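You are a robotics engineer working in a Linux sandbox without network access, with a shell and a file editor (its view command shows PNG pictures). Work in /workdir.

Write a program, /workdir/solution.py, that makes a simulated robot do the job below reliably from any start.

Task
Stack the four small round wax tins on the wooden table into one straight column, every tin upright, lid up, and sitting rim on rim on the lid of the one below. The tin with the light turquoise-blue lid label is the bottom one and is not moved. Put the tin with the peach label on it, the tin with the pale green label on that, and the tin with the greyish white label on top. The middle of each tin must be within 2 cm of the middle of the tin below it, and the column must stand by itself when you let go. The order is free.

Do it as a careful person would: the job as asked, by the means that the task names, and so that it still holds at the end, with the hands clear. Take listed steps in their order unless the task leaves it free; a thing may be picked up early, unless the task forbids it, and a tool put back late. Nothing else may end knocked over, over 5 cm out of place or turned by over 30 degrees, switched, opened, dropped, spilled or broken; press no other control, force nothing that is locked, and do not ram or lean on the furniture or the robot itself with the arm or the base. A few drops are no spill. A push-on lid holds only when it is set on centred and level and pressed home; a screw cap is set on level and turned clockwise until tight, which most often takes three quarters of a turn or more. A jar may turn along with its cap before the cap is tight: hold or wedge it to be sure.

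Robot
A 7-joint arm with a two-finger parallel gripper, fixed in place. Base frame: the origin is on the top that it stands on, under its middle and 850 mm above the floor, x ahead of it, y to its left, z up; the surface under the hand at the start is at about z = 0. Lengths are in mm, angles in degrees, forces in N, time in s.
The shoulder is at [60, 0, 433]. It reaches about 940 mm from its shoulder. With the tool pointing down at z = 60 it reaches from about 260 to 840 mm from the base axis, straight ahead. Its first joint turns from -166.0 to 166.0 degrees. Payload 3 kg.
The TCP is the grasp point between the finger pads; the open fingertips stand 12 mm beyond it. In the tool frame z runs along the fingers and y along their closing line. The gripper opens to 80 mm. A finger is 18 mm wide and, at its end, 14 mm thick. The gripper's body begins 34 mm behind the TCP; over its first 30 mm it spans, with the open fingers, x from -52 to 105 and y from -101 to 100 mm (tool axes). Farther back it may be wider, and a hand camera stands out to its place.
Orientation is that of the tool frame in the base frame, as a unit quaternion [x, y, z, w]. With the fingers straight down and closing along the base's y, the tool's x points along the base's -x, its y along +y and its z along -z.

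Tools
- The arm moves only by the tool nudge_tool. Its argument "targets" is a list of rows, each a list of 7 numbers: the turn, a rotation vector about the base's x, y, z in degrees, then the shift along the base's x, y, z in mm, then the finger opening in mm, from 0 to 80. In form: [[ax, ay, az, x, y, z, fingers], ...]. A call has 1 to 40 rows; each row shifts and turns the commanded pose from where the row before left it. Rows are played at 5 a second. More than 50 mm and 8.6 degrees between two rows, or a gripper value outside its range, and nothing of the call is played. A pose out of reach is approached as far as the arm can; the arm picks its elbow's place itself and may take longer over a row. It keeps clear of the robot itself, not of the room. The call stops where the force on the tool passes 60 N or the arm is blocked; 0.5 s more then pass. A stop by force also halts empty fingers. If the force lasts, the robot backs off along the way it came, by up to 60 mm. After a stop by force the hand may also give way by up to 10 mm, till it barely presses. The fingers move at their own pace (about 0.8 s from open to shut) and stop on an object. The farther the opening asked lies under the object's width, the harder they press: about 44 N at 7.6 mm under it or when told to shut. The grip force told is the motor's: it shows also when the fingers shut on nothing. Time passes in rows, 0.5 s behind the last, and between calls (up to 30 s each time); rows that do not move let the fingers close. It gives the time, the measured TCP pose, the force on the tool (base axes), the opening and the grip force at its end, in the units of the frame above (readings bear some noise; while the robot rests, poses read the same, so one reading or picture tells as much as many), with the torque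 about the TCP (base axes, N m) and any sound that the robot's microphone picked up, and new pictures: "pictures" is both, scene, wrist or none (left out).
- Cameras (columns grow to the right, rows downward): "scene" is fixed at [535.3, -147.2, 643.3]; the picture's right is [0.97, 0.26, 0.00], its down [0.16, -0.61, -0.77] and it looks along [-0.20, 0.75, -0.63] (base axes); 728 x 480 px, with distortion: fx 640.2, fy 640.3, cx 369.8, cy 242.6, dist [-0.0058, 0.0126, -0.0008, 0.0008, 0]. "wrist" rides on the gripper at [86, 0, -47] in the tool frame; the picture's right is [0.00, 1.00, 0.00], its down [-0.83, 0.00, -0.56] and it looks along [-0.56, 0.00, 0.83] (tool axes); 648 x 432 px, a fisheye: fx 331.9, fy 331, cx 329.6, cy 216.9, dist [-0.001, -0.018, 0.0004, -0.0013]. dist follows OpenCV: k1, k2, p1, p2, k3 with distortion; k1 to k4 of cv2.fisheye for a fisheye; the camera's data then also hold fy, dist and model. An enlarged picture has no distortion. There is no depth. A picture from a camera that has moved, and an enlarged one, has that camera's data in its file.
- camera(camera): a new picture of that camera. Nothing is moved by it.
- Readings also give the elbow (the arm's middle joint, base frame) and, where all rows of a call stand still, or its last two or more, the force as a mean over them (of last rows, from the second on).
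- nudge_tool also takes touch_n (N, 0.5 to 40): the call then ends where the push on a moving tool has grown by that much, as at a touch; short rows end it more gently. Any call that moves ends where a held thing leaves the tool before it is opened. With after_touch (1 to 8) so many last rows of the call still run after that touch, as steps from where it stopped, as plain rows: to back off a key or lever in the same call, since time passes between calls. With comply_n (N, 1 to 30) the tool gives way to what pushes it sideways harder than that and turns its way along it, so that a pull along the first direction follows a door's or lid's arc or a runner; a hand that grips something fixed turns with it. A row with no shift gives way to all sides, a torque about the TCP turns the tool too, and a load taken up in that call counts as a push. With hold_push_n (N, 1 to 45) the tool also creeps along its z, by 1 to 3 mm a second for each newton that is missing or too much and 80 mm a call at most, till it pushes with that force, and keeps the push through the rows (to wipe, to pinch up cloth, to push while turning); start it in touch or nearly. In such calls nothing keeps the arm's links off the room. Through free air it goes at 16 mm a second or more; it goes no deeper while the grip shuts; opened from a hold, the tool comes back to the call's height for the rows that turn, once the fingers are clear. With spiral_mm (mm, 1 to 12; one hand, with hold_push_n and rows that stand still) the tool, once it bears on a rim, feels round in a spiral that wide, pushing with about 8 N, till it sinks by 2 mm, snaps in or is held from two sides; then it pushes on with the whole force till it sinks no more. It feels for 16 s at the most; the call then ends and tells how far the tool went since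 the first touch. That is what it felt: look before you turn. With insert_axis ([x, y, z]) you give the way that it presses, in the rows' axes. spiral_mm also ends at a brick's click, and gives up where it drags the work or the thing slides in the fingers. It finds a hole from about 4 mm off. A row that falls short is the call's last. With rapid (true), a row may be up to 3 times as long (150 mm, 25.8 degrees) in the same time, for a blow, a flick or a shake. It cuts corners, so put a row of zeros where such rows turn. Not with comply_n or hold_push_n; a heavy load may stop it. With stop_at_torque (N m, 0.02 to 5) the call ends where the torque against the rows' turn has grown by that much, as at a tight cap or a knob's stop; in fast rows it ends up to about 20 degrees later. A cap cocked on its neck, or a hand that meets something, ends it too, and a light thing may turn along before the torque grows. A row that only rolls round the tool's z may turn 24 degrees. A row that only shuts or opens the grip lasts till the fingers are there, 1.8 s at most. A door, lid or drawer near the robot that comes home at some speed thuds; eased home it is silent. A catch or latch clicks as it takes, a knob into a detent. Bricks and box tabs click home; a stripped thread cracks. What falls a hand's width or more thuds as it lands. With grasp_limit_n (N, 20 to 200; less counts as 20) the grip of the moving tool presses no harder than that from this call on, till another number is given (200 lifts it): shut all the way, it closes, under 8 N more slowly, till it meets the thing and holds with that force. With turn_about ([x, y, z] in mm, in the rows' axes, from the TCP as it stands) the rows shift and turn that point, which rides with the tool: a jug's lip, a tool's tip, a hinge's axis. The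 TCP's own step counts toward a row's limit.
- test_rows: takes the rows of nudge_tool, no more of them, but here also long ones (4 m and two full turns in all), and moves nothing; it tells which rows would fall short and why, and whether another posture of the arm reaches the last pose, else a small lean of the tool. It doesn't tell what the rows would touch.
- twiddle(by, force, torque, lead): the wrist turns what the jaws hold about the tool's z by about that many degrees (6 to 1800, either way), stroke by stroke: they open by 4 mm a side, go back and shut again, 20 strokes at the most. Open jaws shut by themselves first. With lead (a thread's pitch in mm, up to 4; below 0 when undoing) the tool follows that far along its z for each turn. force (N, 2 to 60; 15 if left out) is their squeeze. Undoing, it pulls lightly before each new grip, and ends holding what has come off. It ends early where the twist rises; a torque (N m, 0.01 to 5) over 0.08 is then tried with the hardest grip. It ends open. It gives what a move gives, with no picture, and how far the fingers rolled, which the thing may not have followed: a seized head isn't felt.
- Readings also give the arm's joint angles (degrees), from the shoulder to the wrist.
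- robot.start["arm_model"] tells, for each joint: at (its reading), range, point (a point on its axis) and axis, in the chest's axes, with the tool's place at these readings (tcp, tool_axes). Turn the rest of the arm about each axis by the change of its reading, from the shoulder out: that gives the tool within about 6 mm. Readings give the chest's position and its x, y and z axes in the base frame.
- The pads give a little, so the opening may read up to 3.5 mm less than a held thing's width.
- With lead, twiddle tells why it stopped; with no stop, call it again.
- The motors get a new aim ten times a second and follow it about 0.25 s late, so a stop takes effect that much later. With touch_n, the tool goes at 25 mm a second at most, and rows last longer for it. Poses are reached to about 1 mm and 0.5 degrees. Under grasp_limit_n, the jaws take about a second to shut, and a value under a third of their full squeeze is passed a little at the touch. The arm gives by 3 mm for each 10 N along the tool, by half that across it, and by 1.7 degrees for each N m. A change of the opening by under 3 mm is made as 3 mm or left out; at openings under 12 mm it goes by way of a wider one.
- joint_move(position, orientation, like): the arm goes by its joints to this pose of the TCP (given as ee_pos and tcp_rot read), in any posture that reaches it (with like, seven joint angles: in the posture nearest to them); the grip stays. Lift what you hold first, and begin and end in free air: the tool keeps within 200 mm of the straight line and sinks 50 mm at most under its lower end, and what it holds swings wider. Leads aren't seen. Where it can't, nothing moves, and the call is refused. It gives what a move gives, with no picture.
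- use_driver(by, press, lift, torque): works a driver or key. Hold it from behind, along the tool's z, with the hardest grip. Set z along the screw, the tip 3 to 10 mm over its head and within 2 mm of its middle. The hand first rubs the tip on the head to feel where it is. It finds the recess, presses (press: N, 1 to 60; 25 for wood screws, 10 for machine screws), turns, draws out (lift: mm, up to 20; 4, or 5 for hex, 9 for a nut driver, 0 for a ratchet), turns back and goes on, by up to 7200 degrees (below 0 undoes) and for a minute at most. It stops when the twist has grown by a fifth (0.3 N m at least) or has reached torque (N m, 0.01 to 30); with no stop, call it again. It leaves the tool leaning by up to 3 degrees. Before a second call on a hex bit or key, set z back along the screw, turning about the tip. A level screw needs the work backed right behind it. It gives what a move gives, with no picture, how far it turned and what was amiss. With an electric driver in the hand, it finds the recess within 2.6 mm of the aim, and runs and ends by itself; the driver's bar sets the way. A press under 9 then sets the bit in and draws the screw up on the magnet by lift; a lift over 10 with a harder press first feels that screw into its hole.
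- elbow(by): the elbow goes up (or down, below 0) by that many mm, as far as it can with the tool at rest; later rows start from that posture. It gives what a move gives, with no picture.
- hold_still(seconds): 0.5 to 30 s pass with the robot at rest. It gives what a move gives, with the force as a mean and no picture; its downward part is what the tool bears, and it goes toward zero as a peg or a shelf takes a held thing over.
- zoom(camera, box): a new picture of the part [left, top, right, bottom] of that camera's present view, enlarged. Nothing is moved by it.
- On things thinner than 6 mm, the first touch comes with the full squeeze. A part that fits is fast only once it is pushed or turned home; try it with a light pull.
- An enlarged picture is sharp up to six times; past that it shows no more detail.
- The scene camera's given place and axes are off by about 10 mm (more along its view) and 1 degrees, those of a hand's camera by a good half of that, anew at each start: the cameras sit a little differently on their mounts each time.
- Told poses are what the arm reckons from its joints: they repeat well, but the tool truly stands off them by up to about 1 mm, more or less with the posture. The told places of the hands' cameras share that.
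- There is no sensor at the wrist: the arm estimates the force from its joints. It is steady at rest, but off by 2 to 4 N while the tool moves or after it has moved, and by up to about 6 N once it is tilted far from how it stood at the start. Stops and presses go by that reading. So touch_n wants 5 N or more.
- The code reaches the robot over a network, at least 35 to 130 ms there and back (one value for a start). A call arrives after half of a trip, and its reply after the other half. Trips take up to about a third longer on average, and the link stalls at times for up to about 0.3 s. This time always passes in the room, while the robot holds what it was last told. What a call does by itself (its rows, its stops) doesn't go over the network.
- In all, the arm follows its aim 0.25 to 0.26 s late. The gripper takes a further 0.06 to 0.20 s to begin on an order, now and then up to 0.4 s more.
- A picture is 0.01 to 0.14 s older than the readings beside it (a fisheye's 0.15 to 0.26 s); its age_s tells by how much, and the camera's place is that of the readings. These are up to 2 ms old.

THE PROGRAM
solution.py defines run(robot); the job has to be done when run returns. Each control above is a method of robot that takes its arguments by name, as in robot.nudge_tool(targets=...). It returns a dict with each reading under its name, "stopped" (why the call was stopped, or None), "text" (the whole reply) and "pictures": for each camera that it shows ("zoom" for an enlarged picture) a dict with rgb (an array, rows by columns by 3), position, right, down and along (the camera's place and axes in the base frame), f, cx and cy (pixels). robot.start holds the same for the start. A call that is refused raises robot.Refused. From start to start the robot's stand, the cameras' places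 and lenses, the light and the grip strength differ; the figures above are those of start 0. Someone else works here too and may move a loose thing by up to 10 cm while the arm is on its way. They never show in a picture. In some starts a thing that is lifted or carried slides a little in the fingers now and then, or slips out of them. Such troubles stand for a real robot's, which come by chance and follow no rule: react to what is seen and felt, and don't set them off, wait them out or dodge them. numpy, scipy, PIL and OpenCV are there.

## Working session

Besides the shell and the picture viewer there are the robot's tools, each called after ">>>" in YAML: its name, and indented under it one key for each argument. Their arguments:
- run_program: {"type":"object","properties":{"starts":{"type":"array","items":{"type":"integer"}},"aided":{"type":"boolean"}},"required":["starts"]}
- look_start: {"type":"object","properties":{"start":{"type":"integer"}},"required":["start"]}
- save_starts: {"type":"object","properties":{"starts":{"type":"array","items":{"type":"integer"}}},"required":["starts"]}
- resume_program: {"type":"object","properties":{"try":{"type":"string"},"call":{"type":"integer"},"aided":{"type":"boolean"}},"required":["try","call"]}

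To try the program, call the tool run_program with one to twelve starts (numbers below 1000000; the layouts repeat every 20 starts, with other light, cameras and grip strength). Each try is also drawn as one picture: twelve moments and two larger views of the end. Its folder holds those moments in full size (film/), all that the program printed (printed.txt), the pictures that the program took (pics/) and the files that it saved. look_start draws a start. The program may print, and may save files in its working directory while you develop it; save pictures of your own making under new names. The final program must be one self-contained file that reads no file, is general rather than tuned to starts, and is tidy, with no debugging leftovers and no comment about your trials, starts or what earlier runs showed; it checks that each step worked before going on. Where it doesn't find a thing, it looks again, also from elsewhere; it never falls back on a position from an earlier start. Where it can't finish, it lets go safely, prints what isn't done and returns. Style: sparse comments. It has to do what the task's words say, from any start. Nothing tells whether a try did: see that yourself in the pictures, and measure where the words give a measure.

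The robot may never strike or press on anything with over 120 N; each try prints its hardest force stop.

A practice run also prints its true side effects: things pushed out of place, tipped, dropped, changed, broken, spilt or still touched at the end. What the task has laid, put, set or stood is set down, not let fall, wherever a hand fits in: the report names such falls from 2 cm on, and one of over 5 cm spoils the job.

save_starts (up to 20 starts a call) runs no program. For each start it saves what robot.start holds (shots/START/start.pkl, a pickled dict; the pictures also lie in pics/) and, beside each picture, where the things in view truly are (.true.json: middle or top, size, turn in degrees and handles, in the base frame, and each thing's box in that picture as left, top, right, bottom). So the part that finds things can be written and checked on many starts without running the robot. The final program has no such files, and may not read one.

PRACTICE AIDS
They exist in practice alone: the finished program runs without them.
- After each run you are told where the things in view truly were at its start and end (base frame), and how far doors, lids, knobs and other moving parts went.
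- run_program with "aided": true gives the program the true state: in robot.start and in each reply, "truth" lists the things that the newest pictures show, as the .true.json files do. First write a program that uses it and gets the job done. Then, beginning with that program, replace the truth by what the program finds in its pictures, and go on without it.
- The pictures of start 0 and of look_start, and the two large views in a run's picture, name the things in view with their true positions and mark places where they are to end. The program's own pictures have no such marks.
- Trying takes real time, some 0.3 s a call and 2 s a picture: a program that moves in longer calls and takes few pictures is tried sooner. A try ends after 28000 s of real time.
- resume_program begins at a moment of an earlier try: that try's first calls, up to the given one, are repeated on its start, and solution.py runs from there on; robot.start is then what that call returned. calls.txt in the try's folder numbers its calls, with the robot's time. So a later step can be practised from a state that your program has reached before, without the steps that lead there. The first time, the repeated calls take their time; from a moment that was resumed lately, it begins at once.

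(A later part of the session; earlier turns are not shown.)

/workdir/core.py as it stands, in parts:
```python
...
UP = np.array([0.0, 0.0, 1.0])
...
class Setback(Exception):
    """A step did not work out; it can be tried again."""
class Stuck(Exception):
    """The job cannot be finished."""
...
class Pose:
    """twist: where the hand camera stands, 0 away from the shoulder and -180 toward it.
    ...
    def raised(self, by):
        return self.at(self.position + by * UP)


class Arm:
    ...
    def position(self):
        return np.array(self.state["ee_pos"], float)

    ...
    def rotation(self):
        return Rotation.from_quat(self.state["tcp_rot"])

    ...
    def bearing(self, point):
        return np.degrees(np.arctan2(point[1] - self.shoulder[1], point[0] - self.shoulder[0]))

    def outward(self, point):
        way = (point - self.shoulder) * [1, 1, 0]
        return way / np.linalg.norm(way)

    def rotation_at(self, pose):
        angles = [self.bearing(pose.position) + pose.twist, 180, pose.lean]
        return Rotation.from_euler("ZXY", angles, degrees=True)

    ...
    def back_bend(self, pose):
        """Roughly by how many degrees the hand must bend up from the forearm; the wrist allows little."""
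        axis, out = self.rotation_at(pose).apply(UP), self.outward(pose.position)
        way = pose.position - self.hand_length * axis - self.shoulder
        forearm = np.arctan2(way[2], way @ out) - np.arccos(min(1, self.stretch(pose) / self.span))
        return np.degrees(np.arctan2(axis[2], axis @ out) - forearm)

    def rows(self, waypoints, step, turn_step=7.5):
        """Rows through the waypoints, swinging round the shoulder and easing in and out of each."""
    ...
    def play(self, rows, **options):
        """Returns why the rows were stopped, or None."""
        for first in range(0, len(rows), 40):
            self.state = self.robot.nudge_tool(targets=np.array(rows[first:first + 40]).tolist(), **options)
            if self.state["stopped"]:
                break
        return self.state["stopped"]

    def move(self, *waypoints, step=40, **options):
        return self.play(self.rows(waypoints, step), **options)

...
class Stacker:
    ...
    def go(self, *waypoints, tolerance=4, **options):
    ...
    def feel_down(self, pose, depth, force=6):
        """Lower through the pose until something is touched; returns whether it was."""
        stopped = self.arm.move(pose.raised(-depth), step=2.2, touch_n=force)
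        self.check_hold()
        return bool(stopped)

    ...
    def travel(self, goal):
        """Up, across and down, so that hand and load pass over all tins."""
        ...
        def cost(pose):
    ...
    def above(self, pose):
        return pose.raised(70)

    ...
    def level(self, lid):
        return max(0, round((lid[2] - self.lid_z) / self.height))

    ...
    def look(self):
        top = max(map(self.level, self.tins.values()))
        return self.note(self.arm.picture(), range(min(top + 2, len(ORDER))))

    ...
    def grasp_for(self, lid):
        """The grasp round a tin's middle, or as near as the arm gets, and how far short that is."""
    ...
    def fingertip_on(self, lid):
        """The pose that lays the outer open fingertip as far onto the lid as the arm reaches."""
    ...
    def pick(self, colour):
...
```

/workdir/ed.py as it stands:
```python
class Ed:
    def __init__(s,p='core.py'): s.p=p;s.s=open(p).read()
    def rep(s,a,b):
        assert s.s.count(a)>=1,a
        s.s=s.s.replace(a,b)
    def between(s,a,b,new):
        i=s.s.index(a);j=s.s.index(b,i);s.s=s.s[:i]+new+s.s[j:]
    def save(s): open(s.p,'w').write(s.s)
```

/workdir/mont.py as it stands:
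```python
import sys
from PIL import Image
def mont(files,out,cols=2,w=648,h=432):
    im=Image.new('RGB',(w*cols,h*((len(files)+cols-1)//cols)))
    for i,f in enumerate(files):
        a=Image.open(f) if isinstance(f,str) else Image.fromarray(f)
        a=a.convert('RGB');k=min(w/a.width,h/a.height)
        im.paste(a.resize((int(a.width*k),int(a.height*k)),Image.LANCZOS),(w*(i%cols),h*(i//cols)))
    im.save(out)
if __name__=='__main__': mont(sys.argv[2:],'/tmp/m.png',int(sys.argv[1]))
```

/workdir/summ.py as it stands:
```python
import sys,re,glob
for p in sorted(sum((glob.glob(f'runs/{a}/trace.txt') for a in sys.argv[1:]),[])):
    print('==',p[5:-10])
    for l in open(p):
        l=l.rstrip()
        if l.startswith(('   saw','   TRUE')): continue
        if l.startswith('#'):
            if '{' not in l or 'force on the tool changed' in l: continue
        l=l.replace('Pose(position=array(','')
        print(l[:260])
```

```bash
cd /workdir && cat > e1.py <<'E'
from ed import Ed
e=Ed()
e.rep("from dataclasses import dataclass\n","from dataclasses import dataclass, replace\n")
e.rep('''toward the camera's side."""
    position: np.ndarray
    twist: float
    lean: float

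    def at(self, position):
        return Pose(np.asarray(position, float), self.twist, self.lean)
''','''toward the camera's side.
    roll: a turn about the fingers' own direction; without it their closing line is level."""
    position: np.ndarray
    twist: float
    lean: float
    roll: float = 0.0

    def at(self, position):
        return replace(self, position=np.asarray(position, float))
''')
e.rep('''        self.opening = self.OPEN
        model''','''        self.opening = self.OPEN
        self.roll = 0.0
        model''')
e.rep('''        x, y, z = self.rotation.as_matrix().T
        twist = np.degrees(np.arctan2(y[0], -y[1])) - self.bearing(self.position)
        return Pose(self.position, (twist + 315) % 360 - 315, np.degrees(np.arctan2(x[2], -z[2])))
''','''        x, y, z = (self.rotation * Rotation.from_rotvec(-self.roll * UP, degrees=True)).as_matrix().T
        twist = np.degrees(np.arctan2(y[0], -y[1])) - self.bearing(self.position)
        return Pose(self.position, (twist + 315) % 360 - 315, np.degrees(np.arctan2(x[2], -z[2])), self.roll)
''')
e.rep('''        return Rotation.from_euler("ZXY", angles, degrees=True)
''','''        return Rotation.from_euler("ZXY", angles, degrees=True) * Rotation.from_rotvec(pose.roll * UP, degrees=True)
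''')
e.rep("pose.position[2], pose.twist, pose.lean])","pose.position[2], pose.twist, pose.lean, pose.roll])")
e.rep("out, swing, rise, twist, lean = b - a","out, swing, rise, twist, lean, roll = b - a")
e.rep("            count = int(1.3 * max(length / step, np.hypot(swing + twist, lean) / turn_step)) + 1","            angle = np.hypot(swing + twist, lean) + abs(roll)\n            count = int(1.3 * max(length / step, angle / turn_step)) + 1")
e.rep("r, bearing, z, twist, lean = a + (b - a) * share","r, bearing, z, *angles = a + (b - a) * share")
e.rep("pose = Pose(np.array([*flat, z]), twist, lean)","pose = Pose(np.array([*flat, z]), *angles)")
e.rep('''        return self.play(self.rows(waypoints, step), **options)
''','''        rows = self.rows(waypoints, step)
        self.roll = waypoints[-1].roll
        return self.play(rows, **options)
''')
e.rep('''float(-180 - pose.twist)])
''','''float(-180 - pose.twist)])
        self.roll = pose.roll
''')
e.rep('''# Corners of the raised''','''# The outer corner of an open fingertip, in the tool frame.
FINGERTIP = np.array([-11.0, -53.0, 12.0])
# Corners of the raised''')
e.between('    def fingertip_on(','    def pick(','''    def fingertip_on(self, lid):
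        """The pose that lays the outer fingertip as far onto the lid as the arm reaches, or None."""
        for past_middle in np.arange(12, 2 - self.radius, -1):
            spot = lid + past_middle * self.arm.outward(lid)
            poses = []
            for twist, lean in itertools.product(range(-42, -20, 3), range(52, 63, 2)):
                pose = Pose(spot, twist, lean, roll=-8)
                for _ in range(2):
                    pose = pose.at(spot - self.arm.rotation_at(pose).apply(FINGERTIP))
                poses.append(pose)
            pose = min(poses, key=self.arm.stretch)
            if self.arm.stretch(pose) < self.arm.span - 2:
                print("   tip", past_middle, pose)  # DEV
                return pose
        return None

    def draw_nearer(self, colour):
        """Slide a tin that is too far to grasp a little toward the robot, with a fingertip on its lid."""
        lid = self.tins[colour]
        stroke = -18 * self.arm.outward(lid)
        pose = self.fingertip_on(lid)
        self.strokes += 1
        if pose is None or self.strokes > 10 or self.room(pose.at(pose.position + stroke), lid) < 0:
            raise Stuck(f"the {colour} tin is out of reach")
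        self.travel(pose.raised(10))
        if not self.feel_down(pose, 10, force=5):
            raise Setback(f"the fingertip missed the {colour} tin")
        pose = self.arm.pose.raised(-1.5)
        end = pose.at(pose.position + stroke)
        self.go(pose, end, end.raised(8), step=2.5)
        self.tins[colour] = lid + stroke

''')
e.between('        def cost(pose):','        if self.arm.stretch(poses[0])','''        def cost(pose):
            stretch = self.arm.stretch(pose)
            failed = sum(np.linalg.norm(old.position - pose.position) < 20 and abs(old.twist - pose.twist) < 40
                         for old in self.blocked)
            room = self.room(pose, lid)
            return (10 * max(0, stretch - self.arm.span + 15) + max(0, 380 - stretch)
                    + 2 * max(0, self.arm.back_bend(approach(pose)) - 5)
                    + 3 * max(0, 25 - room) + 10 * max(0, 8 - room) + 60 * failed
                    + 0.05 * abs(pose.twist - now) + 3 * pose.position[2])

        poses = sorted((Pose(lid - depth * UP, twist, lean) for twist in range(-225, 1, 15)
                        for lean in leans for depth in {20 - lean / 5, 12}), key=cost)
''')
e.save()
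E
python e1.py
cat > t6.py <<'E'
import pickle,glob,json,numpy as np,core,time,builtins
np.set_printoptions(precision=0,suppress=True,linewidth=170)
core.Arm.reaches=lambda *a:True
core.print=lambda *a:None
rng=np.random.default_rng(0)
res=[]
for s in range(20):
    class R: start=pickle.load(open(f'shots/{s}/start.pkl','rb'))
    tr=json.load(open(glob.glob(f'shots/{s}/pics/*scene*.true.json')[0]))
    tr=tr if isinstance(tr,list) else next(v for v in tr.values() if isinstance(v,list))
    j=core.Stacker(R)
    T=sorted([np.array(t['centre'])+[0,0,21] for t in tr if t['name']=='candle tin'],key=lambda p:np.hypot(p[0]-60,p[1]))
    base=dict(zip(('white','green','blue','peach'),T))
    r=lambda p:np.hypot(p[0]-60,p[1])
    print(s,[round(r(p)) for p in T])
    for k in range(18):
        c=('peach','peach','peach','peach','green','white')[k%6]
        j.tins=dict(base);a=rng.uniform(0,6.283);d=rng.uniform(50,100)
        lid=j.tins[c]=base[c]+d*np.array([np.cos(a),np.sin(a),0])
        gap=min(np.linalg.norm(lid-p) for o,p in base.items() if o!=c)-66
        if gap<3: continue
        t=time.time();g,short=j.grasp_for(lid);t=time.time()-t
        out=[]
        while short>=10:
            p=j.fingertip_on(lid)
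            if p is None: out.append(None);break
            st=-18*j.arm.outward(lid);out.append(round(j.room(p.at(p.position+st),lid)))
            lid=j.tins[c]=lid+st;g,short=j.grasp_for(lid)
        room=j.room(g,lid)
        if out or room<12: print('   ',c,'r',round(r(lid)),'gap',round(gap),'draw',out,'tw',g.twist,'lean',g.lean,'depth',round(lid[2]-g.position[2]),'short',short,'room',round(room),'t',round(t,2))
E
python t6.py
```

```text
0 [374, 500, 651, 799]
    peach r 736 gap 30 draw [] tw -75 lean 15 depth 12 short 0 room 7 t 0.08
    peach r 855 gap 178 draw [56] tw 0 lean 40 depth 12 short 6 room 68 t 0.06
1 [384, 508, 660, 807]
    peach r 759 gap 38 draw [] tw 0 lean 15 depth 12 short 0 room 8 t 0.07
    peach r 748 gap 23 draw [] tw -60 lean 15 depth 12 short 0 room 7 t 0.07
    peach r 743 gap 20 draw [] tw -15 lean 15 depth 12 short 0 room 7 t 0.06
    peach r 857 gap 178 draw [50, 47] tw 0 lean 40 depth 12 short 9 room 58 t 0.06
    peach r 846 gap 166 draw [49, 41] tw 0 lean 40 depth 12 short 3 room 54 t 0.07
    peach r 845 gap 173 draw [41, 41, 32] tw 0 lean 40 depth 12 short 3 room 51 t 0.06
2 [335, 462, 613, 762]
    white r 278 gap 152 draw [] tw -150 lean 40 depth 12 short 0 room 3 t 0.06
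    peach r 842 gap 183 draw [55] tw 0 lean 40 depth 12 short 3 room 86 t 0.07
3 [361, 486, 638, 785]
    peach r 841 gap 170 draw [52] tw 0 lean 40 depth 12 short 0 room 71 t 0.07
    peach r 734 gap 36 draw [] tw -15 lean 15 depth 12 short 0 room 9 t 0.07
4 [328, 451, 604, 750]
5 [396, 528, 675, 827]
    peach r 856 gap 133 draw [26] tw 0 lean 40 depth 12 short 9 room 44 t 0.06
    peach r 761 gap 24 draw [] tw -30 lean 15 depth 12 short 0 room 7 t 0.06
    peach r 849 gap 146 draw [35, 29] tw 0 lean 40 depth 12 short 6 room 41 t 0.06
    peach r 853 gap 146 draw [40] tw 0 lean 40 depth 12 short 9 room 44 t 0.07
    peach r 764 gap 23 draw [] tw 0 lean 15 depth 12 short 0 room 7 t 0.07
6 [363, 490, 642, 790]
    peach r 850 gap 166 draw [49] tw 0 lean 40 depth 12 short 6 room 68 t 0.07
    peach r 846 gap 174 draw [48, 40] tw 0 lean 40 depth 12 short 3 room 66 t 0.07
7 [344, 477, 623, 775]
    peach r 845 gap 176 draw [52] tw 0 lean 40 depth 12 short 3 room 80 t 0.07
    peach r 849 gap 179 draw [52] tw 0 lean 40 depth 12 short 6 room 81 t 0.06
8 [358, 485, 636, 785]
    peach r 843 gap 170 draw [52] tw 0 lean 40 depth 12 short 0 room 73 t 0.06
    peach r 852 gap 167 draw [45] tw 0 lean 40 depth 12 short 6 room 72 t 0.06
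9 [295, 417, 570, 716]
10 [423, 550, 701, 849]
    peach r 810 gap 43 draw [] tw 0 lean 20 depth 16 short 0 room 11 t 0.06
    peach r 844 gap 137 draw [27, 27, 19] tw -15 lean 40 depth 12 short 3 room 26 t 0.07
    peach r 791 gap 27 draw [] tw -30 lean 15 depth 12 short 0 room 7 t 0.06
    peach r 844 gap 149 draw [17, 17, 17, 9] tw 0 lean 40 depth 12 short 3 room 19 t 0.07
    peach r 764 gap 15 draw [] tw -75 lean 15 depth 12 short 0 room 7 t 0.07
    peach r 843 gap 154 draw [27, 27, 27, 19] tw -15 lean 40 depth 12 short 3 room 25 t 0.07
    peach r 792 gap 24 draw [] tw -15 lean 15 depth 12 short 0 room 7 t 0.06
11 [333, 454, 607, 752]
    white r 270 gap 134 draw [] tw -165 lean 40 depth 12 short 0 room -2 t 0.06
12 [348, 479, 627, 779]
13 [423, 552, 703, 852]
    peach r 852 gap 102 draw [12] tw 0 lean 40 depth 12 short 9 room 19 t 0.06
    peach r 794 gap 35 draw [] tw -30 lean 15 depth 12 short 0 room 9 t 0.06
    peach r 937 gap 168 draw [None] tw 0 lean 40 depth 12 short 93 room 20 t 0.07
    peach r 811 gap 46 draw [] tw 0 lean 20 depth 16 short 0 room 10 t 0.06
    peach r 785 gap 23 draw [] tw -45 lean 15 depth 12 short 0 room 7 t 0.06
    peach r 786 gap 29 draw [] tw -45 lean 15 depth 12 short 0 room 7 t 0.06
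    peach r 773 gap 17 draw [] tw -60 lean 15 depth 12 short 0 room 7 t 0.06
    peach r 758 gap 15 draw [] tw -75 lean 15 depth 12 short 0 room 7 t 0.06
    peach r 775 gap 8 draw [] tw -15 lean 15 depth 12 short 0 room 7 t 0.06
14 [396, 522, 674, 821]
    peach r 841 gap 155 draw [45, 36] tw 0 lean 40 depth 12 short 0 room 43 t 0.06
    peach r 843 gap 175 draw [34, 34, 34, 25] tw 0 lean 40 depth 12 short 3 room 39 t 0.06
    peach r 746 gap 12 draw [] tw -60 lean 15 depth 12 short 0 room 7 t 0.06
    peach r 845 gap 124 draw [22] tw 0 lean 40 depth 12 short 3 room 41 t 0.07
    peach r 853 gap 135 draw [34] tw 0 lean 40 depth 12 short 9 room 43 t 0.07
    peach r 848 gap 167 draw [48, 42] tw 0 lean 40 depth 12 short 6 room 45 t 0.06
    peach r 844 gap 144 draw [37, 29] tw 0 lean 40 depth 12 short 3 room 41 t 0.07
15 [311, 433, 586, 732]
16 [412, 539, 690, 838]
    peach r 756 gap 14 draw [] tw -75 lean 15 depth 12 short 0 room 7 t 0.06
    peach r 840 gap 165 draw [34, 34, 33, 24] tw 0 lean 40 depth 12 short 0 room 29 t 0.06
    peach r 846 gap 153 draw [33, 33, 26] tw 0 lean 40 depth 12 short 3 room 31 t 0.06
    peach r 839 gap 130 draw [31] tw 0 lean 40 depth 12 short 0 room 30 t 0.06
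    peach r 842 gap 162 draw [39, 39, 31] tw 0 lean 40 depth 12 short 3 room 30 t 0.06
    peach r 757 gap 19 draw [] tw -30 lean 15 depth 12 short 0 room 7 t 0.06
    peach r 762 gap 25 draw [] tw -45 lean 15 depth 12 short 0 room 7 t 0.06
    peach r 849 gap 170 draw [32, 32, 32, 26] tw 0 lean 40 depth 12 short 6 room 30 t 0.06
17 [345, 466, 619, 764]
18 [413, 539, 690, 838]
    peach r 857 gap 119 draw [20] tw 0 lean 40 depth 12 short 9 room 33 t 0.06
    peach r 844 gap 126 draw [30] tw 0 lean 40 depth 12 short 3 room 31 t 0.06
    peach r 852 gap 155 draw [32, 32, 27] tw 0 lean 40 depth 12 short 6 room 32 t 0.06
    peach r 847 gap 137 draw [35, 27] tw 0 lean 40 depth 12 short 3 room 32 t 0.06
    peach r 777 gap 32 draw [] tw -30 lean 15 depth 12 short 0 room 7 t 0.06
19 [346, 470, 622, 768]
    white r 283 gap 129 draw [] tw -150 lean 40 depth 12 short 0 room 10 t 0.06
```

```bash
cd /workdir && python - <<'E'
from ed import Ed
e=Ed()
e.rep("+ 3 * pose.position[2])","+ 0.2 * pose.lean + 2 * pose.position[2])")
e.save()
E
cat > dev_far.py <<'E'


_survey = Stacker.survey
def survey(self, altitude):
    _survey(self, altitude)
    want = FAR(self.robot)
    for _ in range(9):
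        self.travel(self.above(self.grasp_for(self.tins['peach'])[0])); self.look()
        lid = self.tins['peach']; u = self.arm.outward(lid)
        r = (lid - self.arm.shoulder) @ u
        print('DEV far at', r)
        if r > want - 3 or r < 810: break
        d = min(want - r, 20)
        far = self.fingertip_on(lid + (900 - r) * u)
        pose = far.at(far.position - max(d, 892 - r - 12) * u)
        print('DEV room', self.room(pose, lid))
        if self.room(pose, lid) < 0: break
        self.travel(pose.raised(10))
        print('DEV felt', self.feel_down(pose, 10, force=5))
        pose = self.arm.pose.raised(-1.5)
        end = pose.at(pose.position + d * u)
        self.arm.move(pose, end, end.raised(8), step=2.5)
        self.tins['peach'] = lid + d * u
Stacker.survey = survey
E
(cat core.py dev_far.py; echo "FAR=lambda r: 905 + 4 * (int(abs(r.start['ee_pos'][0])) % 4)"; cat dev_tail.py) > solution.py; python -c "import solution"
```

```text
(no output)
```

>>> run_program:
  starts: [10,13,16,18]
  aided: true

```text
start 10: the program ran to its end; ended at 240 s after 149 calls; force stops 0; side effects: none; picture: runs/016_start10/film.png
truly, at the start (base frame, mm): candle tin middle [692.0, 567.0, 13.0], turned -50.0 degrees; candle tin middle [558.0, 494.0, 13.0], turned -50.0 degrees; candle tin middle [463.0, 374.0, 13.0], turned -50.0 degrees; candle tin middle [344.0, 313.0, 13.0], turned -50.0 degrees
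truly, at the end (base frame, mm): candle tin middle [560.0, 492.0, 55.0], turned -107.0 degrees; candle tin middle [558.0, 494.0, 13.0], turned -50.0 degrees; candle tin middle [561.0, 492.0, 97.0], turned -48.0 degrees; candle tin middle [561.0, 491.0, 139.0], turned -53.0 degrees; thanks stamp middle [501.0, 655.0, 26.0], turned 40.0 degrees; fine liner middle [370.0, 546.0, -2.0], turned 40.0 degrees; open ink pad middle [585.0, 726.0, -1.0], turned 40.0 degrees; note pad middle [280.0, 638.0, -2.0], turned 40.0 degrees; plain card middle [471.0, 799.0, -7.0], its own corners [[448.0, 711.0, -7.0], [561.0, 807.0, -7.0], [493.0, 887.0, -7.0], [380.0, 792.0, -7.0]], 100% lying open
truly, parts that move: embosser crank turns from 0 (shut) to 1440 (open) degrees: 0 at the start, 0 to 0 on the way, 0 at the end

start 13: the program ran to its end; ended at 235 s after 150 calls; force stops 0; side effects: none; picture: runs/016_start13/film.png
truly, at the start (base frame, mm): candle tin middle [908.0, 86.0, 11.0], turned -84.0 degrees; candle tin middle [756.0, 100.0, 11.0], turned -84.0 degrees; candle tin middle [609.0, 55.0, 11.0], turned -84.0 degrees; candle tin middle [477.0, 72.0, 11.0], turned -84.0 degrees; fine liner middle [629.0, 249.0, -4.0], turned 6.0 degrees
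truly, at the end (base frame, mm): candle tin middle [755.0, 99.0, 53.0], turned -156.0 degrees; candle tin middle [756.0, 100.0, 11.0], turned -84.0 degrees; candle tin middle [756.0, 98.0, 95.0], turned -81.0 degrees; candle tin middle [756.0, 97.0, 137.0], turned -88.0 degrees; thanks stamp middle [799.0, 266.0, 24.0], turned 6.0 degrees; fine liner middle [629.0, 249.0, -4.0], turned 6.0 degrees; open ink pad middle [908.0, 277.0, -3.0], turned 6.0 degrees; note pad middle [607.0, 377.0, -4.0], turned 6.0 degrees; plain card middle [855.0, 402.0, -9.0], its own corners [[787.0, 342.0, -9.0], [934.0, 357.0, -9.0], [924.0, 462.0, -9.0], [777.0, 447.0, -9.0]], 100% lying open
truly, parts that move: embosser crank turns from 0 (shut) to 1440 (open) degrees: 0 at the start, 0 to 0 on the way, 0 at the end

start 16: the program ran to its end; ended at 229 s after 136 calls; force stops 1, the hardest at 60 N; side effects: none; picture: runs/016_start16/film.png
truly, at the start (base frame, mm): candle tin middle [577.0, 660.0, 12.0], turned -40.0 degrees; candle tin middle [458.0, 564.0, 12.0], turned -40.0 degrees; candle tin middle [385.0, 430.0, 12.0], turned -40.0 degrees; candle tin middle [279.0, 349.0, 12.0], turned -40.0 degrees
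truly, at the end (base frame, mm): candle tin middle [635.0, 721.0, 12.0], turned -35.0 degrees; candle tin middle [458.0, 564.0, 12.0], turned -40.0 degrees; open ink pad middle [443.0, 797.0, -2.0], turned 50.0 degrees; thanks stamp middle [373.0, 713.0, 25.0], turned 50.0 degrees; flower picture middle [534.0, 930.0, -8.0], its own corners [[527.0, 839.0, -8.0], [622.0, 953.0, -8.0], [541.0, 1020.0, -8.0], [446.0, 906.0, -8.0]], 99% lying open; plain card middle [318.0, 849.0, -8.0], its own corners [[311.0, 759.0, -8.0], [405.0, 873.0, -8.0], [325.0, 940.0, -8.0], [230.0, 826.0, -8.0]], 100% lying open; fine liner middle [263.0, 582.0, -3.0], turned 50.0 degrees
truly, parts that move: embosser crank turns from 0 (shut) to 1440 (open) degrees: 0 at the start, 0 to 0 on the way, 0 at the end

start 18: the program ran to its end; ended at 262 s after 157 calls; force stops 0; side effects: none; picture: runs/016_start18/film.png
truly, at the start (base frame, mm): candle tin middle [550.0, 680.0, 16.0], turned -39.0 degrees; candle tin middle [433.0, 581.0, 16.0], turned -39.0 degrees; candle tin middle [363.0, 446.0, 16.0], turned -39.0 degrees; candle tin middle [258.0, 363.0, 16.0], turned -39.0 degrees
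truly, at the end (base frame, mm): candle tin middle [433.0, 581.0, 58.0], turned -114.0 degrees; candle tin middle [433.0, 581.0, 16.0], turned -39.0 degrees; candle tin middle [433.0, 579.0, 100.0], turned -38.0 degrees; candle tin middle [433.0, 579.0, 142.0], turned -43.0 degrees; thanks stamp middle [346.0, 728.0, 29.0], turned 51.0 degrees; fine liner middle [238.0, 596.0, 1.0], turned 51.0 degrees; open ink pad middle [414.0, 814.0, 2.0], turned 51.0 degrees; note pad middle [132.0, 669.0, 1.0], turned 51.0 degrees; plain card middle [288.0, 864.0, -4.0], its own corners [[283.0, 773.0, -4.0], [375.0, 889.0, -4.0], [293.0, 955.0, -4.0], [201.0, 839.0, -4.0]], 100% lying open
truly, parts that move: embosser crank turns from 0 (shut) to 1440 (open) degrees: 0 at the start, 0 to 0 on the way, 0 at the end
```

```bash
cd /workdir && python summ.py '016_*' | grep -v 'DEV room\|DEV felt\|slide' | cut -c1-200
```

```text
== 016_start10
calib [5, 5, 4, 3, 1] [-0.78 -0.31  0.94  0.4  -0.3   0.14] 33.47416530953523 33.34462454795435
DEV far at 848.2091868655424
   tip -10.0 [726.61, 542.69,  53.86]), twist=-33, lean=62, roll=-8)
DEV far at 867.8643498947077
   tip -10.0 [726.01, 543.43,  53.49]), twist=-33, lean=62, roll=-8)
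DEV far at 888.4217372223198
   tip -10.0 [725.84, 543.63,  53.88]), twist=-33, lean=62, roll=-8)
DEV far at 907.6963132569401
   tip -10.0 [725.7 , 543.8 ,  53.93]), twist=-33, lean=62, roll=-8)
DEV far at 917.0673885394114
   tip -26.0 [727.09, 543.66,  54.15]), twist=-33, lean=62, roll=-8)
#58 t=90.9 n=12 p=[726.5, 543.6, 53.8] F=[-2.2, -1.1, 0.3] w=80.0/0.1 q=[48, 99, -28, 26, -59, 24, -82] {'out of reach, approached as far as the arm can': 'row 10 (row 10: joint 2 at its end (1 is at 
   tip -8.0 [726.72, 543.93,  53.89]), twist=-33, lean=62, roll=-8)
   tip 10.0 [727.09, 542.92,  53.95]), twist=-33, lean=62, roll=-8)
   tip 12.0 [714.7 , 531.8 ,  53.62]), twist=-33, lean=62, roll=-8)
grasp peach [685.96, 560.56,  19.97]), twist=-15, lean=40, roll=0.0) 22 -8
touch [ 1.05  1.1  -0.75]
placed peach [ 0.41 -0.7  40.65]
grasp green [461.26, 372.35,  15.39]), twist=-30, lean=15, roll=0.0) 31 -241
touch [ 0.28  1.23 -2.44]
placed green [-0.69 -0.9  41.91]
grasp white [342.16, 312.53,  15.45]), twist=-60, lean=15, roll=0.0) 99 -337
touch [ 0.31  0.97 -1.4 ]
placed white [-1.06 -0.7  41.6 ]
The four tins stand in one column.
== 016_start13
calib [5, 5, 4, 4] [-3.64  2.66 -0.58 -0.62  0.32  0.19] 31.811682887647542 33.22587964977887
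DEV far at 851.0261731615111
   tip -10.0 [918.17,  46.26,  52.56]), twist=-33, lean=62, roll=-8)
DEV far at 871.1657942042032
   tip -10.0 [918.2 ,  45.66,  52.44]), twist=-33, lean=62, roll=-8)
DEV far at 890.9777776507632
   tip -10.0 [918.22,  45.33,  52.78]), twist=-33, lean=62, roll=-8)
DEV far at 903.6741701221023
   tip -14.0 [918.17,  45.12,  52.58]), twist=-33, lean=62, roll=-8)
   tip 5.0 [918.27,  44.8 ,  52.48]), twist=-33, lean=62, roll=-8)
   tip 12.0 [906.63,  45.12,  52.56]), twist=-33, lean=62, roll=-8)
grasp peach [896.54,  84.56,  18.77]), twist=0, lean=40, roll=0.0) 18 -7
touch [ 0.39  0.86 -0.75]
placed peach [-0.58 -1.04 40.8 ]
grasp green [607.58,  55.29,  14.18]), twist=-30, lean=15, roll=0.0) 30 -238
touch [ 1.08 -0.2  -0.99]
placed green [-0.58 -0.18 41.75]
grasp white [475.34,  72.37,  14.05]), twist=-45, lean=15, roll=0.0) 160 -341
#118 t=187.1 n=22 p=[496.6, 78.0, 170.4] F=[-0.6, 1.2, -1.2] w=14.0/0.0 q=[0, 15, 5, 147, -61, 13, -81] {'heard': 'thud', 'stopped in row 11': 'the held thing left the tool; the commanded pose is now 
Trying again: the white tin slipped out of the fingers
grasp white [485.11,  59.59,  13.83]), twist=-45, lean=15, roll=0.0) 147 -335
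touch [ 0.41  0.64 -1.73]
placed white [-0.1   0.16 41.52]
The four tins stand in one column.
== 016_start16
calib [5, 5, 5, 4] [-5.73 -6.03 -9.01  0.06  1.07  0.39] 32.664806270754575 32.93374629314833
DEV far at 837.6741141179981
   tip -10.0 [620.54, 651.68,  53.63]), twist=-33, lean=62, roll=-8)
DEV far at 843.7855662342565
   tip -10.0 [621.98, 650.45,  53.19]), twist=-33, lean=62, roll=-8)
DEV far at 847.9275489589835
   tip -10.0 [622.18, 650.27,  53.25]), twist=-33, lean=62, roll=-8)
DEV far at 857.8616315131985
   tip -10.0 [622.45, 650.03,  53.26]), twist=-33, lean=62, roll=-8)
#48 t=82.1 n=17 p=[617.5, 643.5, 52.5] F=[-1.6, -0.8, 1.5] w=79.9/0.0 q=[65, 93, -36, 40, -57, 19, -74] {'stopped in row 9': 'the force on the tool passed its limit at 60 N (the readings are from afte
DEV far at 860.8270497176346
   tip -10.0 [623.04, 649.52,  53.61]), twist=-33, lean=62, roll=-8)
DEV far at 880.8270497176347
   tip -10.0 [623.04, 649.52,  53.61]), twist=-33, lean=62, roll=-8)
DEV far at 865.2756109195925
   tip -10.0 [624.82, 647.98,  53.77]), twist=-33, lean=62, roll=-8)
DEV far at 872.6425436618426
   tip -10.0 [625.14, 647.7 ,  53.56]), twist=-33, lean=62, roll=-8)
DEV far at 888.3983070686146
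   tip -10.0 [626.12, 646.85,  53.66]), twist=-33, lean=62, roll=-8)
   tip -16.0 [626.63, 647.08,  53.47]), twist=-33, lean=62, roll=-8)
   tip -17.0 [623.25, 649.54,  53.55]), twist=-33, lean=62, roll=-8)
   tip -24.0 [627.82, 646.18,  53.79]), twist=-33, lean=62, roll=-8)
#117 t=200.3 n=13 p=[627.8, 645.0, 53.0] F=[0.0, 0.7, 1.7] w=79.9/0.0 q=[57, 98, -24, 27, -64, 25, -81] {'out of reach, approached as far as the arm can': 'row 11 (row 11: joint 2 at its end (1 is at 
   tip -28.0 [628.1 , 645.38,  54.1 ]), twist=-33, lean=62, roll=-8)
Not done: the peach tin is out of reach. Not stacked: peach, green, white.
== 016_start18
calib [5, 5, 5, 4] [-0.43 -5.6  -3.21 -0.58 -0.04 -0.72] 37.13885533582139 32.79976816034941
DEV far at 824.8721367063193
   tip -5.0 [597.66, 677.17,  65.77]), twist=-33, lean=62, roll=-8)
DEV far at 856.1673585479142
   tip -8.0 [596.23, 674.48,  58.66]), twist=-33, lean=62, roll=-8)
DEV far at 876.606707636048
   tip -8.0 [596.56, 674.21,  58.66]), twist=-33, lean=62, roll=-8)
DEV far at 895.8760931002487
   tip -8.0 [597.  , 673.86,  58.47]), twist=-33, lean=62, roll=-8)
DEV far at 915.5753849956235
   tip -23.0 [597.7 , 673.97,  58.56]), twist=-33, lean=62, roll=-8)
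#59 t=98.2 n=12 p=[596.9, 673.8, 56.9] F=[-0.8, -0.2, 6.8] w=80.0/0.1 q=[60, 99, -27, 26, -58, 25, -83] {'out of reach, approached as far as the arm can': 'row 9 (row 9: joint 2 at its end (1 is at th
Trying again: the fingertip missed the peach tin
   tip -23.0 [598.16, 673.82,  58.51]), twist=-33, lean=62, roll=-8)
   tip -5.0 [598.6 , 673.11,  58.5 ]), twist=-33, lean=62, roll=-8)
#74 t=124.4 n=12 p=[597.7, 672.9, 56.9] F=[-1.9, -0.5, 6.5] w=80.0/0.0 q=[60, 98, -27, 27, -59, 24, -82] {'out of reach, approached as far as the arm can': 'row 9 (row 9: joint 2 at its end (1 is at t
   tip 12.0 [597.76, 671.  ,  58.59]), twist=-33, lean=62, roll=-8)
   tip 12.0 [586.71, 656.2 ,  58.61]), twist=-33, lean=62, roll=-8)
grasp peach [554.04, 680.78,  24.62]), twist=0, lean=40, roll=0.0) 28 -9
touch [-0.09  0.57  1.24]
placed peach [ 0.08 -0.42 42.31]
grasp green [362.45, 444.57,  20.17]), twist=-30, lean=15, roll=0.0) 34 -252
touch [ 0.45  0.98 -0.69]
placed green [ 0.01 -1.57 41.89]
grasp white [257.28, 362.64,  19.62]), twist=-75, lean=15, roll=0.0) 57 -339
touch [-0.47  1.45 -0.45]
placed white [-0.27 -0.28 42.01]
The four tins stand in one column.
```

```bash
cd /workdir && grep -v 'every row' runs/016_start18/trace.txt | sed 's/, (\[4[0-9][0-9].*//' | cut -c1-150 | sed -n 18,50p; echo; grep -v 'every row' runs/016_start16/trace.txt | sed 's/, (\[4[0-9][0-9].*//; s/q=\[[^]]*\]//' | cut -c1-120 | sed -n '38,400p' | grep -v 'saw [bgw]\|DEV room\|tip -10' | head -150
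```

```text
calib [5, 5, 5, 4] [-0.43 -5.6  -3.21 -0.58 -0.04 -0.72] 37.13885533582139 32.79976816034941
   saw green [363.04 445.27  37.39] 1.0 0.01 False
   saw blue [432.71 579.95  38.08] 0.99 0.02 False
   saw peach [542.43 669.26  44.01] 0.83 0.05 False
   saw white [258.35 362.57  37.24] 0.73 0.03 False
   saw green [362.73 445.22  36.9 ] 1.0 -0.07 False
   saw white [257.84 362.07  36.65] 1.0 -0.03 False
   saw blue [433.11 581.02  37.37] 1.0 -0.08 False
   saw peach [548.44 675.11  41.09] 0.81 -0.08 False
   saw blue [433.15 581.19  37.14] 1.0 -0.07 False
   saw white [258.49 362.22  37.44] 1.0 -0.06 False
   saw green [362.57 444.81  37.05] 1.0 -0.07 False
   saw peach [550.25 679.78  37.25] 1.0 -0.07 False
   saw blue [433.09 581.15  37.06] 1.0 -0.08 False
   saw green [362.79 445.19  37.18] 1.0 -0.08 False
   saw peach [549.88 679.12  38.26] 1.0 -0.06 False
   saw blue [433.18 581.02  37.05] 1.0 -0.07 False
   saw green [363.36 446.15  38.06] 1.0 -0.06 False
   saw white [260.46 365.19  39.09] 0.97 -0.03 False
   saw peach [550.46 679.38  37.17] 0.61 -0.06 False
#19 t=26.4 n=6 p=[542.7, 669.5, 100.5] F=[-0.9, 0.5, 2.5] w=80.0/0.1 q=[34, 76, 28, 63, -55, 21, -151] 
#20 t=27.3 n=1 p=[542.7, 669.3, 100.1] F=[-1.0, 1.1, 2.2] w=80.0/0.1 q=[34, 76, 28, 63, -55, 21, -151] 
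   TRUE [([550.0, 680.0, 16.0], 0)
DEV far at 824.8721367063193
   tip -5.0 Pose(position=array([597.66, 677.17,  65.77]), twist=-33, lean=62, roll=-8)
DEV room 20.71754328259702
#22 t=30.4 n=10 p=[565.8, 632.9, 99.0] F=[-0.9, -1.0, 3.1] w=80.0/0.1 q=[72, 73, -28, 67, -91, 20, -50] 
#23 t=32.2 n=6 p=[565.0, 631.9, 75.0] F=[-0.8, 0.5, 4.0] w=80.0/0.1 q=[70, 76, -28, 64, -90, 20, -50] 
#24 t=35.2 n=12 p=[565.3, 632.7, 57.1] F=[-0.5, -0.7, 4.4] w=80.0/0.0 q=[70, 79, -27, 61, -90, 21, -49] 
DEV felt False
#25 t=39.2 n=17 p=[577.4, 649.3, 63.0] F=[-1.1, -1.1, 2.1] w=80.0/0.1 q=[66, 82, -24, 54, -85, 22, -59] 
#27 t=42.2 n=11 p=[553.9, 684.8, 101.8] F=[-0.8, -0.3, 2.0] w=80.0/0.0 q=[38, 79, 22, 57, -61, 10, -143] 
#28 t=43.1 n=1 p=[553.8, 685.0, 102.0] F=[-0.8, -0.3, 2.1] w=80.0/0.1 q=[38, 79, 22, 57, -61, 10, -142] 

#18 t=25.7 n=6 p=[575.3, 658.4, 92.9] F=[0.4, -0.6, -0.4] w=79.9/0.0  
#19 t=26.5 n=1 p=[575.5, 658.3, 91.5] F=[-0.7, 0.5, -0.4] w=79.9/0.0  
   TRUE [([577.0, 660.0, 12.0], 0)
   saw peach [576.03 659.96  31.86] 1.0 -0.04 True
DEV far at 837.6741141179981
#21 t=30.2 n=9 p=[594.1, 619.3, 88.1] F=[-1.0, 1.2, -0.8] w=79.9/0.0  
#22 t=32.1 n=6 p=[594.1, 618.2, 63.4] F=[-1.2, 1.5, 0.1] w=79.9/0.2  
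#23 t=34.5 n=12 p=[594.1, 619.5, 52.5] F=[1.7, 0.3, 0.1] w=79.9/0.1  {'stopped in row 9': "the force on the tool changed
DEV felt True
#24 t=39.3 n=17 p=[606.9, 633.9, 59.0] F=[1.4, 0.5, -0.6] w=79.9/0.0  
#26 t=42.0 n=10 p=[580.8, 665.6, 89.5] F=[0.0, 0.1, 0.0] w=79.9/0.0  
#27 t=43.0 n=1 p=[580.9, 665.7, 89.7] F=[0.7, 0.5, 0.4] w=79.9/0.0  
   TRUE [([582.0, 664.0, 12.0], 0)
   saw peach [581.26 663.63  31.43] 1.0 -0.04 True
DEV far at 843.7855662342565
#29 t=46.0 n=9 p=[599.6, 621.3, 88.8] F=[-0.7, 0.5, -0.2] w=79.9/0.0  
#30 t=47.8 n=6 p=[600.2, 622.4, 63.2] F=[-0.6, -1.2, -0.5] w=79.9/0.0  
#31 t=50.2 n=12 p=[599.1, 623.3, 52.6] F=[-1.4, 0.3, 1.6] w=79.9/0.1  {'stopped in row 9': "the force on the tool change
DEV felt True
#32 t=54.2 n=17 p=[611.9, 638.1, 59.2] F=[-0.6, -0.4, 1.5] w=79.9/0.1  
#34 t=57.0 n=10 p=[582.8, 665.5, 89.1] F=[-0.4, -1.0, 0.6] w=79.9/0.1  
#35 t=57.8 n=1 p=[582.8, 665.5, 88.9] F=[-0.6, -0.9, 0.3] w=79.9/0.1  
   TRUE [([585.0, 667.0, 12.0], 0)
   saw peach [584.02 666.72  31.49] 1.0 0.11 True
DEV far at 847.9275489589835
#37 t=60.8 n=9 p=[602.3, 625.2, 88.2] F=[-1.3, -1.8, 0.3] w=79.9/0.1  
#38 t=62.6 n=6 p=[602.7, 625.3, 62.9] F=[-0.9, 0.4, -0.1] w=79.9/0.1  
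#39 t=64.8 n=12 p=[602.5, 625.3, 52.8] F=[-1.2, 1.5, 2.2] w=79.9/0.0  {'stopped in row 8': "the force on the tool change
DEV felt True
#40 t=68.8 n=17 p=[615.1, 641.5, 58.9] F=[0.2, 0.8, 0.4] w=79.9/0.0  
#42 t=71.5 n=10 p=[581.4, 663.1, 89.8] F=[1.5, -0.6, 1.1] w=79.9/0.0  
#43 t=72.3 n=1 p=[581.5, 663.1, 89.9] F=[0.4, -0.5, 1.2] w=79.9/0.1  
   TRUE [([591.0, 675.0, 12.0], 0)
   saw peach [590.45 674.31  31.49] 1.0 0.08 True
DEV far at 857.8616315131985
#45 t=75.4 n=9 p=[608.1, 632.1, 88.0] F=[-0.4, 0.0, 0.0] w=79.9/0.0  
#46 t=77.2 n=6 p=[609.2, 632.8, 62.9] F=[0.7, 0.2, 1.2] w=79.9/0.0  
#47 t=79.7 n=12 p=[609.3, 633.7, 52.5] F=[-0.2, 1.1, 1.1] w=79.9/0.0  {'stopped in row 9': "the force on the tool change
DEV felt True
#48 t=82.1 n=17 p=[617.5, 643.5, 52.5] F=[-1.6, -0.8, 1.5] w=79.9/0.0  {'stopped in row 9': 'the force on the tool passe
#50 t=85.1 n=11 p=[582.7, 664.3, 89.7] F=[-1.2, -0.1, -2.0] w=79.9/0.1  
#51 t=85.9 n=1 p=[582.8, 664.3, 89.8] F=[-0.1, -0.4, -1.3] w=79.9/0.2  
   TRUE [([593.0, 677.0, 12.0], 0)
   saw peach [592.89 676.15  31.84] 1.0 0.15 True
DEV far at 860.8270497176346
#53 t=88.9 n=9 p=[610.4, 633.2, 88.7] F=[-0.1, 0.4, 1.4] w=79.9/0.0  
#54 t=90.7 n=6 p=[610.3, 634.3, 63.3] F=[0.0, 0.5, 0.0] w=79.9/0.1  
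#55 t=93.2 n=12 p=[610.4, 635.1, 52.3] F=[-0.1, 1.0, 0.0] w=79.9/0.0  {'stopped in row 9': "the force on the tool change
DEV felt True
#56 t=97.3 n=17 p=[622.4, 649.8, 58.5] F=[0.0, 0.3, 0.9] w=79.9/0.0  
#58 t=100.0 n=10 p=[583.5, 663.5, 90.1] F=[0.1, -0.8, -0.2] w=79.9/0.0  
#59 t=100.8 n=1 p=[583.4, 663.5, 90.1] F=[1.2, 0.4, -0.2] w=79.9/0.1  
   TRUE [([595.0, 675.0, 12.0], 0)
DEV far at 880.8270497176347
#61 t=103.8 n=9 p=[610.6, 633.7, 88.0] F=[-1.3, 1.7, 2.0] w=79.9/0.1  
#62 t=105.6 n=6 p=[610.2, 634.3, 63.5] F=[-0.4, 1.3, 0.4] w=79.9/0.0  
#63 t=108.0 n=12 p=[610.2, 634.8, 52.6] F=[-0.1, 0.8, 0.2] w=79.9/0.0  {'stopped in row 9': "the force on the tool chang
DEV felt True
#64 t=112.0 n=17 p=[623.2, 649.7, 58.2] F=[-0.3, 1.0, 0.3] w=79.9/0.0  
#66 t=114.8 n=10 p=[584.8, 664.9, 90.4] F=[0.6, -1.5, 0.5] w=79.9/0.0  
#67 t=115.5 n=1 p=[584.5, 665.1, 90.1] F=[0.6, -1.2, 0.5] w=79.9/0.2  
   TRUE [([598.0, 678.0, 12.0], 0)
   saw peach [597.51 678.17  32.01] 1.0 0.15 True
DEV far at 865.2756109195925
#69 t=118.5 n=9 p=[611.5, 632.2, 88.7] F=[-0.4, 1.3, -1.1] w=79.9/0.1  
#70 t=120.3 n=6 p=[613.1, 632.0, 63.1] F=[0.3, -0.3, -1.7] w=79.9/0.1  
#71 t=122.5 n=12 p=[612.1, 632.1, 52.7] F=[-0.1, 1.0, 0.7] w=79.9/0.0  {'stopped in row 8': "the force on the tool chang
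DEV felt True
#72 t=126.5 n=17 p=[624.7, 647.7, 59.1] F=[0.3, -0.4, 0.5] w=79.9/0.1  
#74 t=129.3 n=10 p=[586.1, 663.1, 89.8] F=[0.0, -1.8, 0.6] w=79.9/0.1  
#75 t=130.1 n=1 p=[586.0, 663.4, 90.1] F=[0.1, -1.8, 0.6] w=79.9/0.1  
   TRUE [([603.0, 684.0, 12.0], 0)
   saw peach [602.42 683.68  31.8 ] 1.0 0.01 True
DEV far at 872.6425436618426
#77 t=133.1 n=9 p=[612.9, 632.3, 88.5] F=[0.0, 1.6, 1.5] w=79.9/0.1  
#78 t=134.9 n=6 p=[613.1, 631.4, 62.8] F=[-0.1, 0.6, 1.9] w=79.9/0.1  
#79 t=137.4 n=12 p=[612.6, 632.7, 52.8] F=[-0.4, 0.4, 1.4] w=79.9/0.0  {'stopped in row 10': "the force on the tool chan
DEV felt True
#80 t=141.4 n=17 p=[625.4, 648.0, 59.0] F=[-0.4, 1.2, -1.1] w=79.9/0.0  
#82 t=144.2 n=10 p=[585.4, 662.3, 89.7] F=[-0.4, 0.0, -0.4] w=79.9/0.1  
#83 t=145.0 n=1 p=[585.5, 662.3, 89.7] F=[-0.5, 0.0, -0.1] w=79.9/0.0  
   TRUE [([614.0, 695.0, 12.0], 0)
   saw peach [613.26 695.19  31.9 ] 1.0 -0.06 True
DEV far at 888.3983070686146
#85 t=148.0 n=9 p=[612.6, 630.4, 88.4] F=[-0.5, 1.3, 0.3] w=79.9/0.0  
#86 t=149.8 n=6 p=[613.6, 631.0, 64.0] F=[0.2, 1.5, 0.6] w=79.9/0.1  
#87 t=152.2 n=13 p=[613.4, 632.6, 52.9] F=[-1.5, 1.2, 1.4] w=79.9/0.1  {'stopped in row 9': "the force on the tool chang
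DEV felt True
#88 t=156.2 n=17 p=[626.7, 647.5, 59.0] F=[-1.7, 0.7, -0.1] w=79.9/0.1  
#90 t=159.0 n=10 p=[586.6, 660.8, 90.1] F=[-0.3, 0.1, 1.4] w=79.9/0.0  
#91 t=159.8 n=1 p=[586.2, 661.1, 89.7] F=[0.2, -0.7, 0.1] w=79.9/0.0  
   TRUE [([625.0, 709.0, 12.0], 0)
   saw peach [624.76 709.2   31.71] 1.0 -0.06 True
   tip -16.0 Pose(position=array([626.63, 647.08,  53.47]), twist=-33, lean=62, roll=-8)
#93 t=162.7 n=9 p=[626.9, 646.6, 89.5] F=[0.7, 0.0, 0.6] w=79.9/0.1  
#94 t=164.6 n=6 p=[625.9, 647.7, 63.1] F=[-0.2, -0.2, 1.2] w=79.9/0.0  
#95 t=166.8 n=12 p=[626.2, 647.0, 52.7] F=[0.2, 1.9, 1.8] w=79.9/0.1  {'stopped in row 7': "the force on the tool change
#96 t=170.6 n=16 p=[615.6, 632.8, 58.9] F=[-1.0, 1.2, 0.2] w=79.9/0.0  
#98 t=173.4 n=10 p=[588.0, 662.7, 89.5] F=[1.1, 1.0, -0.3] w=79.9/0.0  
#99 t=174.2 n=1 p=[587.9, 662.8, 89.4] F=[1.2, 1.1, -0.3] w=79.9/0.1  
   TRUE [([622.0, 713.0, 12.0], 0)
   saw peach [621.61 712.57  31.92] 1.0 0.02 True
#101 t=175.5 n=1 p=[582.7, 662.6, 90.2] F=[0.0, 1.3, -0.6] w=79.9/0.1  
#102 t=176.3 n=1 p=[582.8, 662.6, 90.3] F=[0.0, 1.2, -0.7] w=79.9/0.1  
   TRUE [([622.0, 713.0, 12.0], 0)
   saw peach [621.7  712.43  31.78] 1.0 -0.06 True
   tip -17.0 Pose(position=array([623.25, 649.54,  53.55]), twist=-33, lean=62, roll=-8)
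#104 t=179.3 n=9 p=[622.5, 649.5, 88.2] F=[-1.1, 2.2, 2.3] w=79.9/0.1  
#105 t=181.1 n=6 p=[623.5, 649.7, 63.5] F=[-2.0, -0.4, 0.0] w=79.9/0.1  
#106 t=183.3 n=12 p=[622.6, 649.5, 52.8] F=[0.0, 0.6, 2.3] w=79.9/0.0  {'stopped in row 8': "the force on the tool chang
#107 t=187.1 n=16 p=[612.6, 634.7, 58.6] F=[0.9, 1.1, -0.1] w=79.9/0.0  
#109 t=189.9 n=10 p=[582.9, 664.0, 90.4] F=[1.0, 0.4, 1.0] w=79.9/0.0  
#110 t=190.7 n=1 p=[582.6, 663.5, 90.0] F=[-0.4, 0.5, 1.1] w=79.9/0.1  
   TRUE [([631.0, 715.0, 12.0], 0)
   saw peach [630.93 714.67  32.27] 1.0 0.02 True
#112 t=192.0 n=1 p=[588.1, 661.1, 90.2] F=[0.4, 1.2, 0.4] w=79.9/0.2  
#113 t=192.8 n=1 p=[588.0, 661.1, 90.1] F=[0.4, 1.3, 0.1] w=79.9/0.1  
   TRUE [([631.0, 715.0, 12.0], 0)
   saw peach [631.05 714.55  32.02] 1.0 -0.06 True
   tip -24.0 Pose(position=array([627.82, 646.18,  53.79]), twist=-33, lean=62, roll=-8)
#115 t=195.8 n=9 p=[627.0, 646.2, 88.5] F=[0.1, -0.4, 0.1] w=79.9/0.1  
#116 t=197.6 n=6 p=[628.7, 646.0, 64.2] F=[-0.7, -0.5, 0.8] w=79.9/0.0  
#117 t=200.3 n=13 p=[627.8, 645.0, 53.0] F=[0.0, 0.7, 1.7] w=79.9/0.0  {'out of reach, approached as far as the arm can'
#118 t=204.1 n=16 p=[616.8, 631.2, 58.9] F=[-0.3, 0.3, -0.5] w=79.9/0.0  
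#120 t=206.8 n=10 p=[588.3, 660.3, 91.2] F=[0.2, 0.2, -0.9] w=79.9/0.1  
#121 t=207.6 n=1 p=[587.8, 660.6, 90.7] F=[-1.1, 1.5, 0.4] w=79.9/0.0  
   TRUE [([634.0, 717.0, 12.0], 0)
   saw peach [633.83 716.91  32.08] 1.0 0.02 True
#123 t=209.0 n=1 p=[589.1, 660.3, 90.0] F=[-0.4, -0.8, -0.1] w=79.9/0.2  
#124 t=209.8 n=1 p=[589.0, 660.4, 90.0] F=[-1.3, -0.9, -0.3] w=79.9/0.0  
   TRUE [([634.0, 717.0, 12.0], 0)
   saw peach [633.88 716.87  32.33] 1.0 -0.06 True
   tip -28.0 Pose(position=array([628.1 , 645.38,  54.1 ]), twist=-33, lean=62, roll=-8)
#126 t=212.9 n=9 p=[627.9, 645.7, 88.3] F=[-0.7, 1.6, 0.5] w=79.9/0.0  
#127 t=214.7 n=6 p=[627.9, 645.4, 64.1] F=[0.1, 0.6, 0.4] w=79.9/0.1  
#128 t=217.1 n=12 p=[627.4, 645.4, 52.7] F=[-1.7, -0.1, 4.6] w=79.9/0.0  {'stopped in row 9': "the force on the tool cha
#129 t=220.8 n=16 p=[616.9, 630.9, 58.2] F=[-1.7, 0.0, 1.3] w=79.9/0.0  
#131 t=223.6 n=10 p=[589.7, 660.6, 91.6] F=[-0.9, -0.2, -0.7] w=79.9/0.0  
#132 t=224.4 n=1 p=[589.5, 660.8, 91.4] F=[-1.0, -0.1, -0.3] w=79.9/0.1  
   TRUE [([635.0, 721.0, 12.0], 0)
   saw peach [634.16 720.94  31.87] 1.0 0.02 True
#134 t=225.7 n=1 p=[587.0, 662.6, 89.9] F=[-0.2, 1.5, -0.6] w=79.9/0.1  
#135 t=226.5 n=1 p=[587.1, 662.5, 89.8] F=[-0.4, 1.4, -0.7] w=79.9/0.1  
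   TRUE [([635.0, 721.0, 12.0], 0)
   saw peach [634.28 720.76  32.17] 1.0 -0.06 True
Not done: the peach tin is out of reach. Not stacked: peach, green, white.
#136 t=229.1 n=7 p=[586.5, 662.0, 292.8] F=[-0.7, -0.5, 0.3] w=79.9/0.1  
```

```bash
cd /workdir && python - <<'E'
import pickle,numpy as np
from mont import mont
a=pickle.load(open('runs/016_start18/log.pkl','rb'))
b=pickle.load(open('runs/016_start16/log.pkl','rb'))
g=lambda l,i:l[i][2]['pictures']['wrist']['rgb']
mont([g(a,20),g(a,28),g(b,19),g(b,59)],'/tmp/m.png',2)
E
```

```text
(no output)
```

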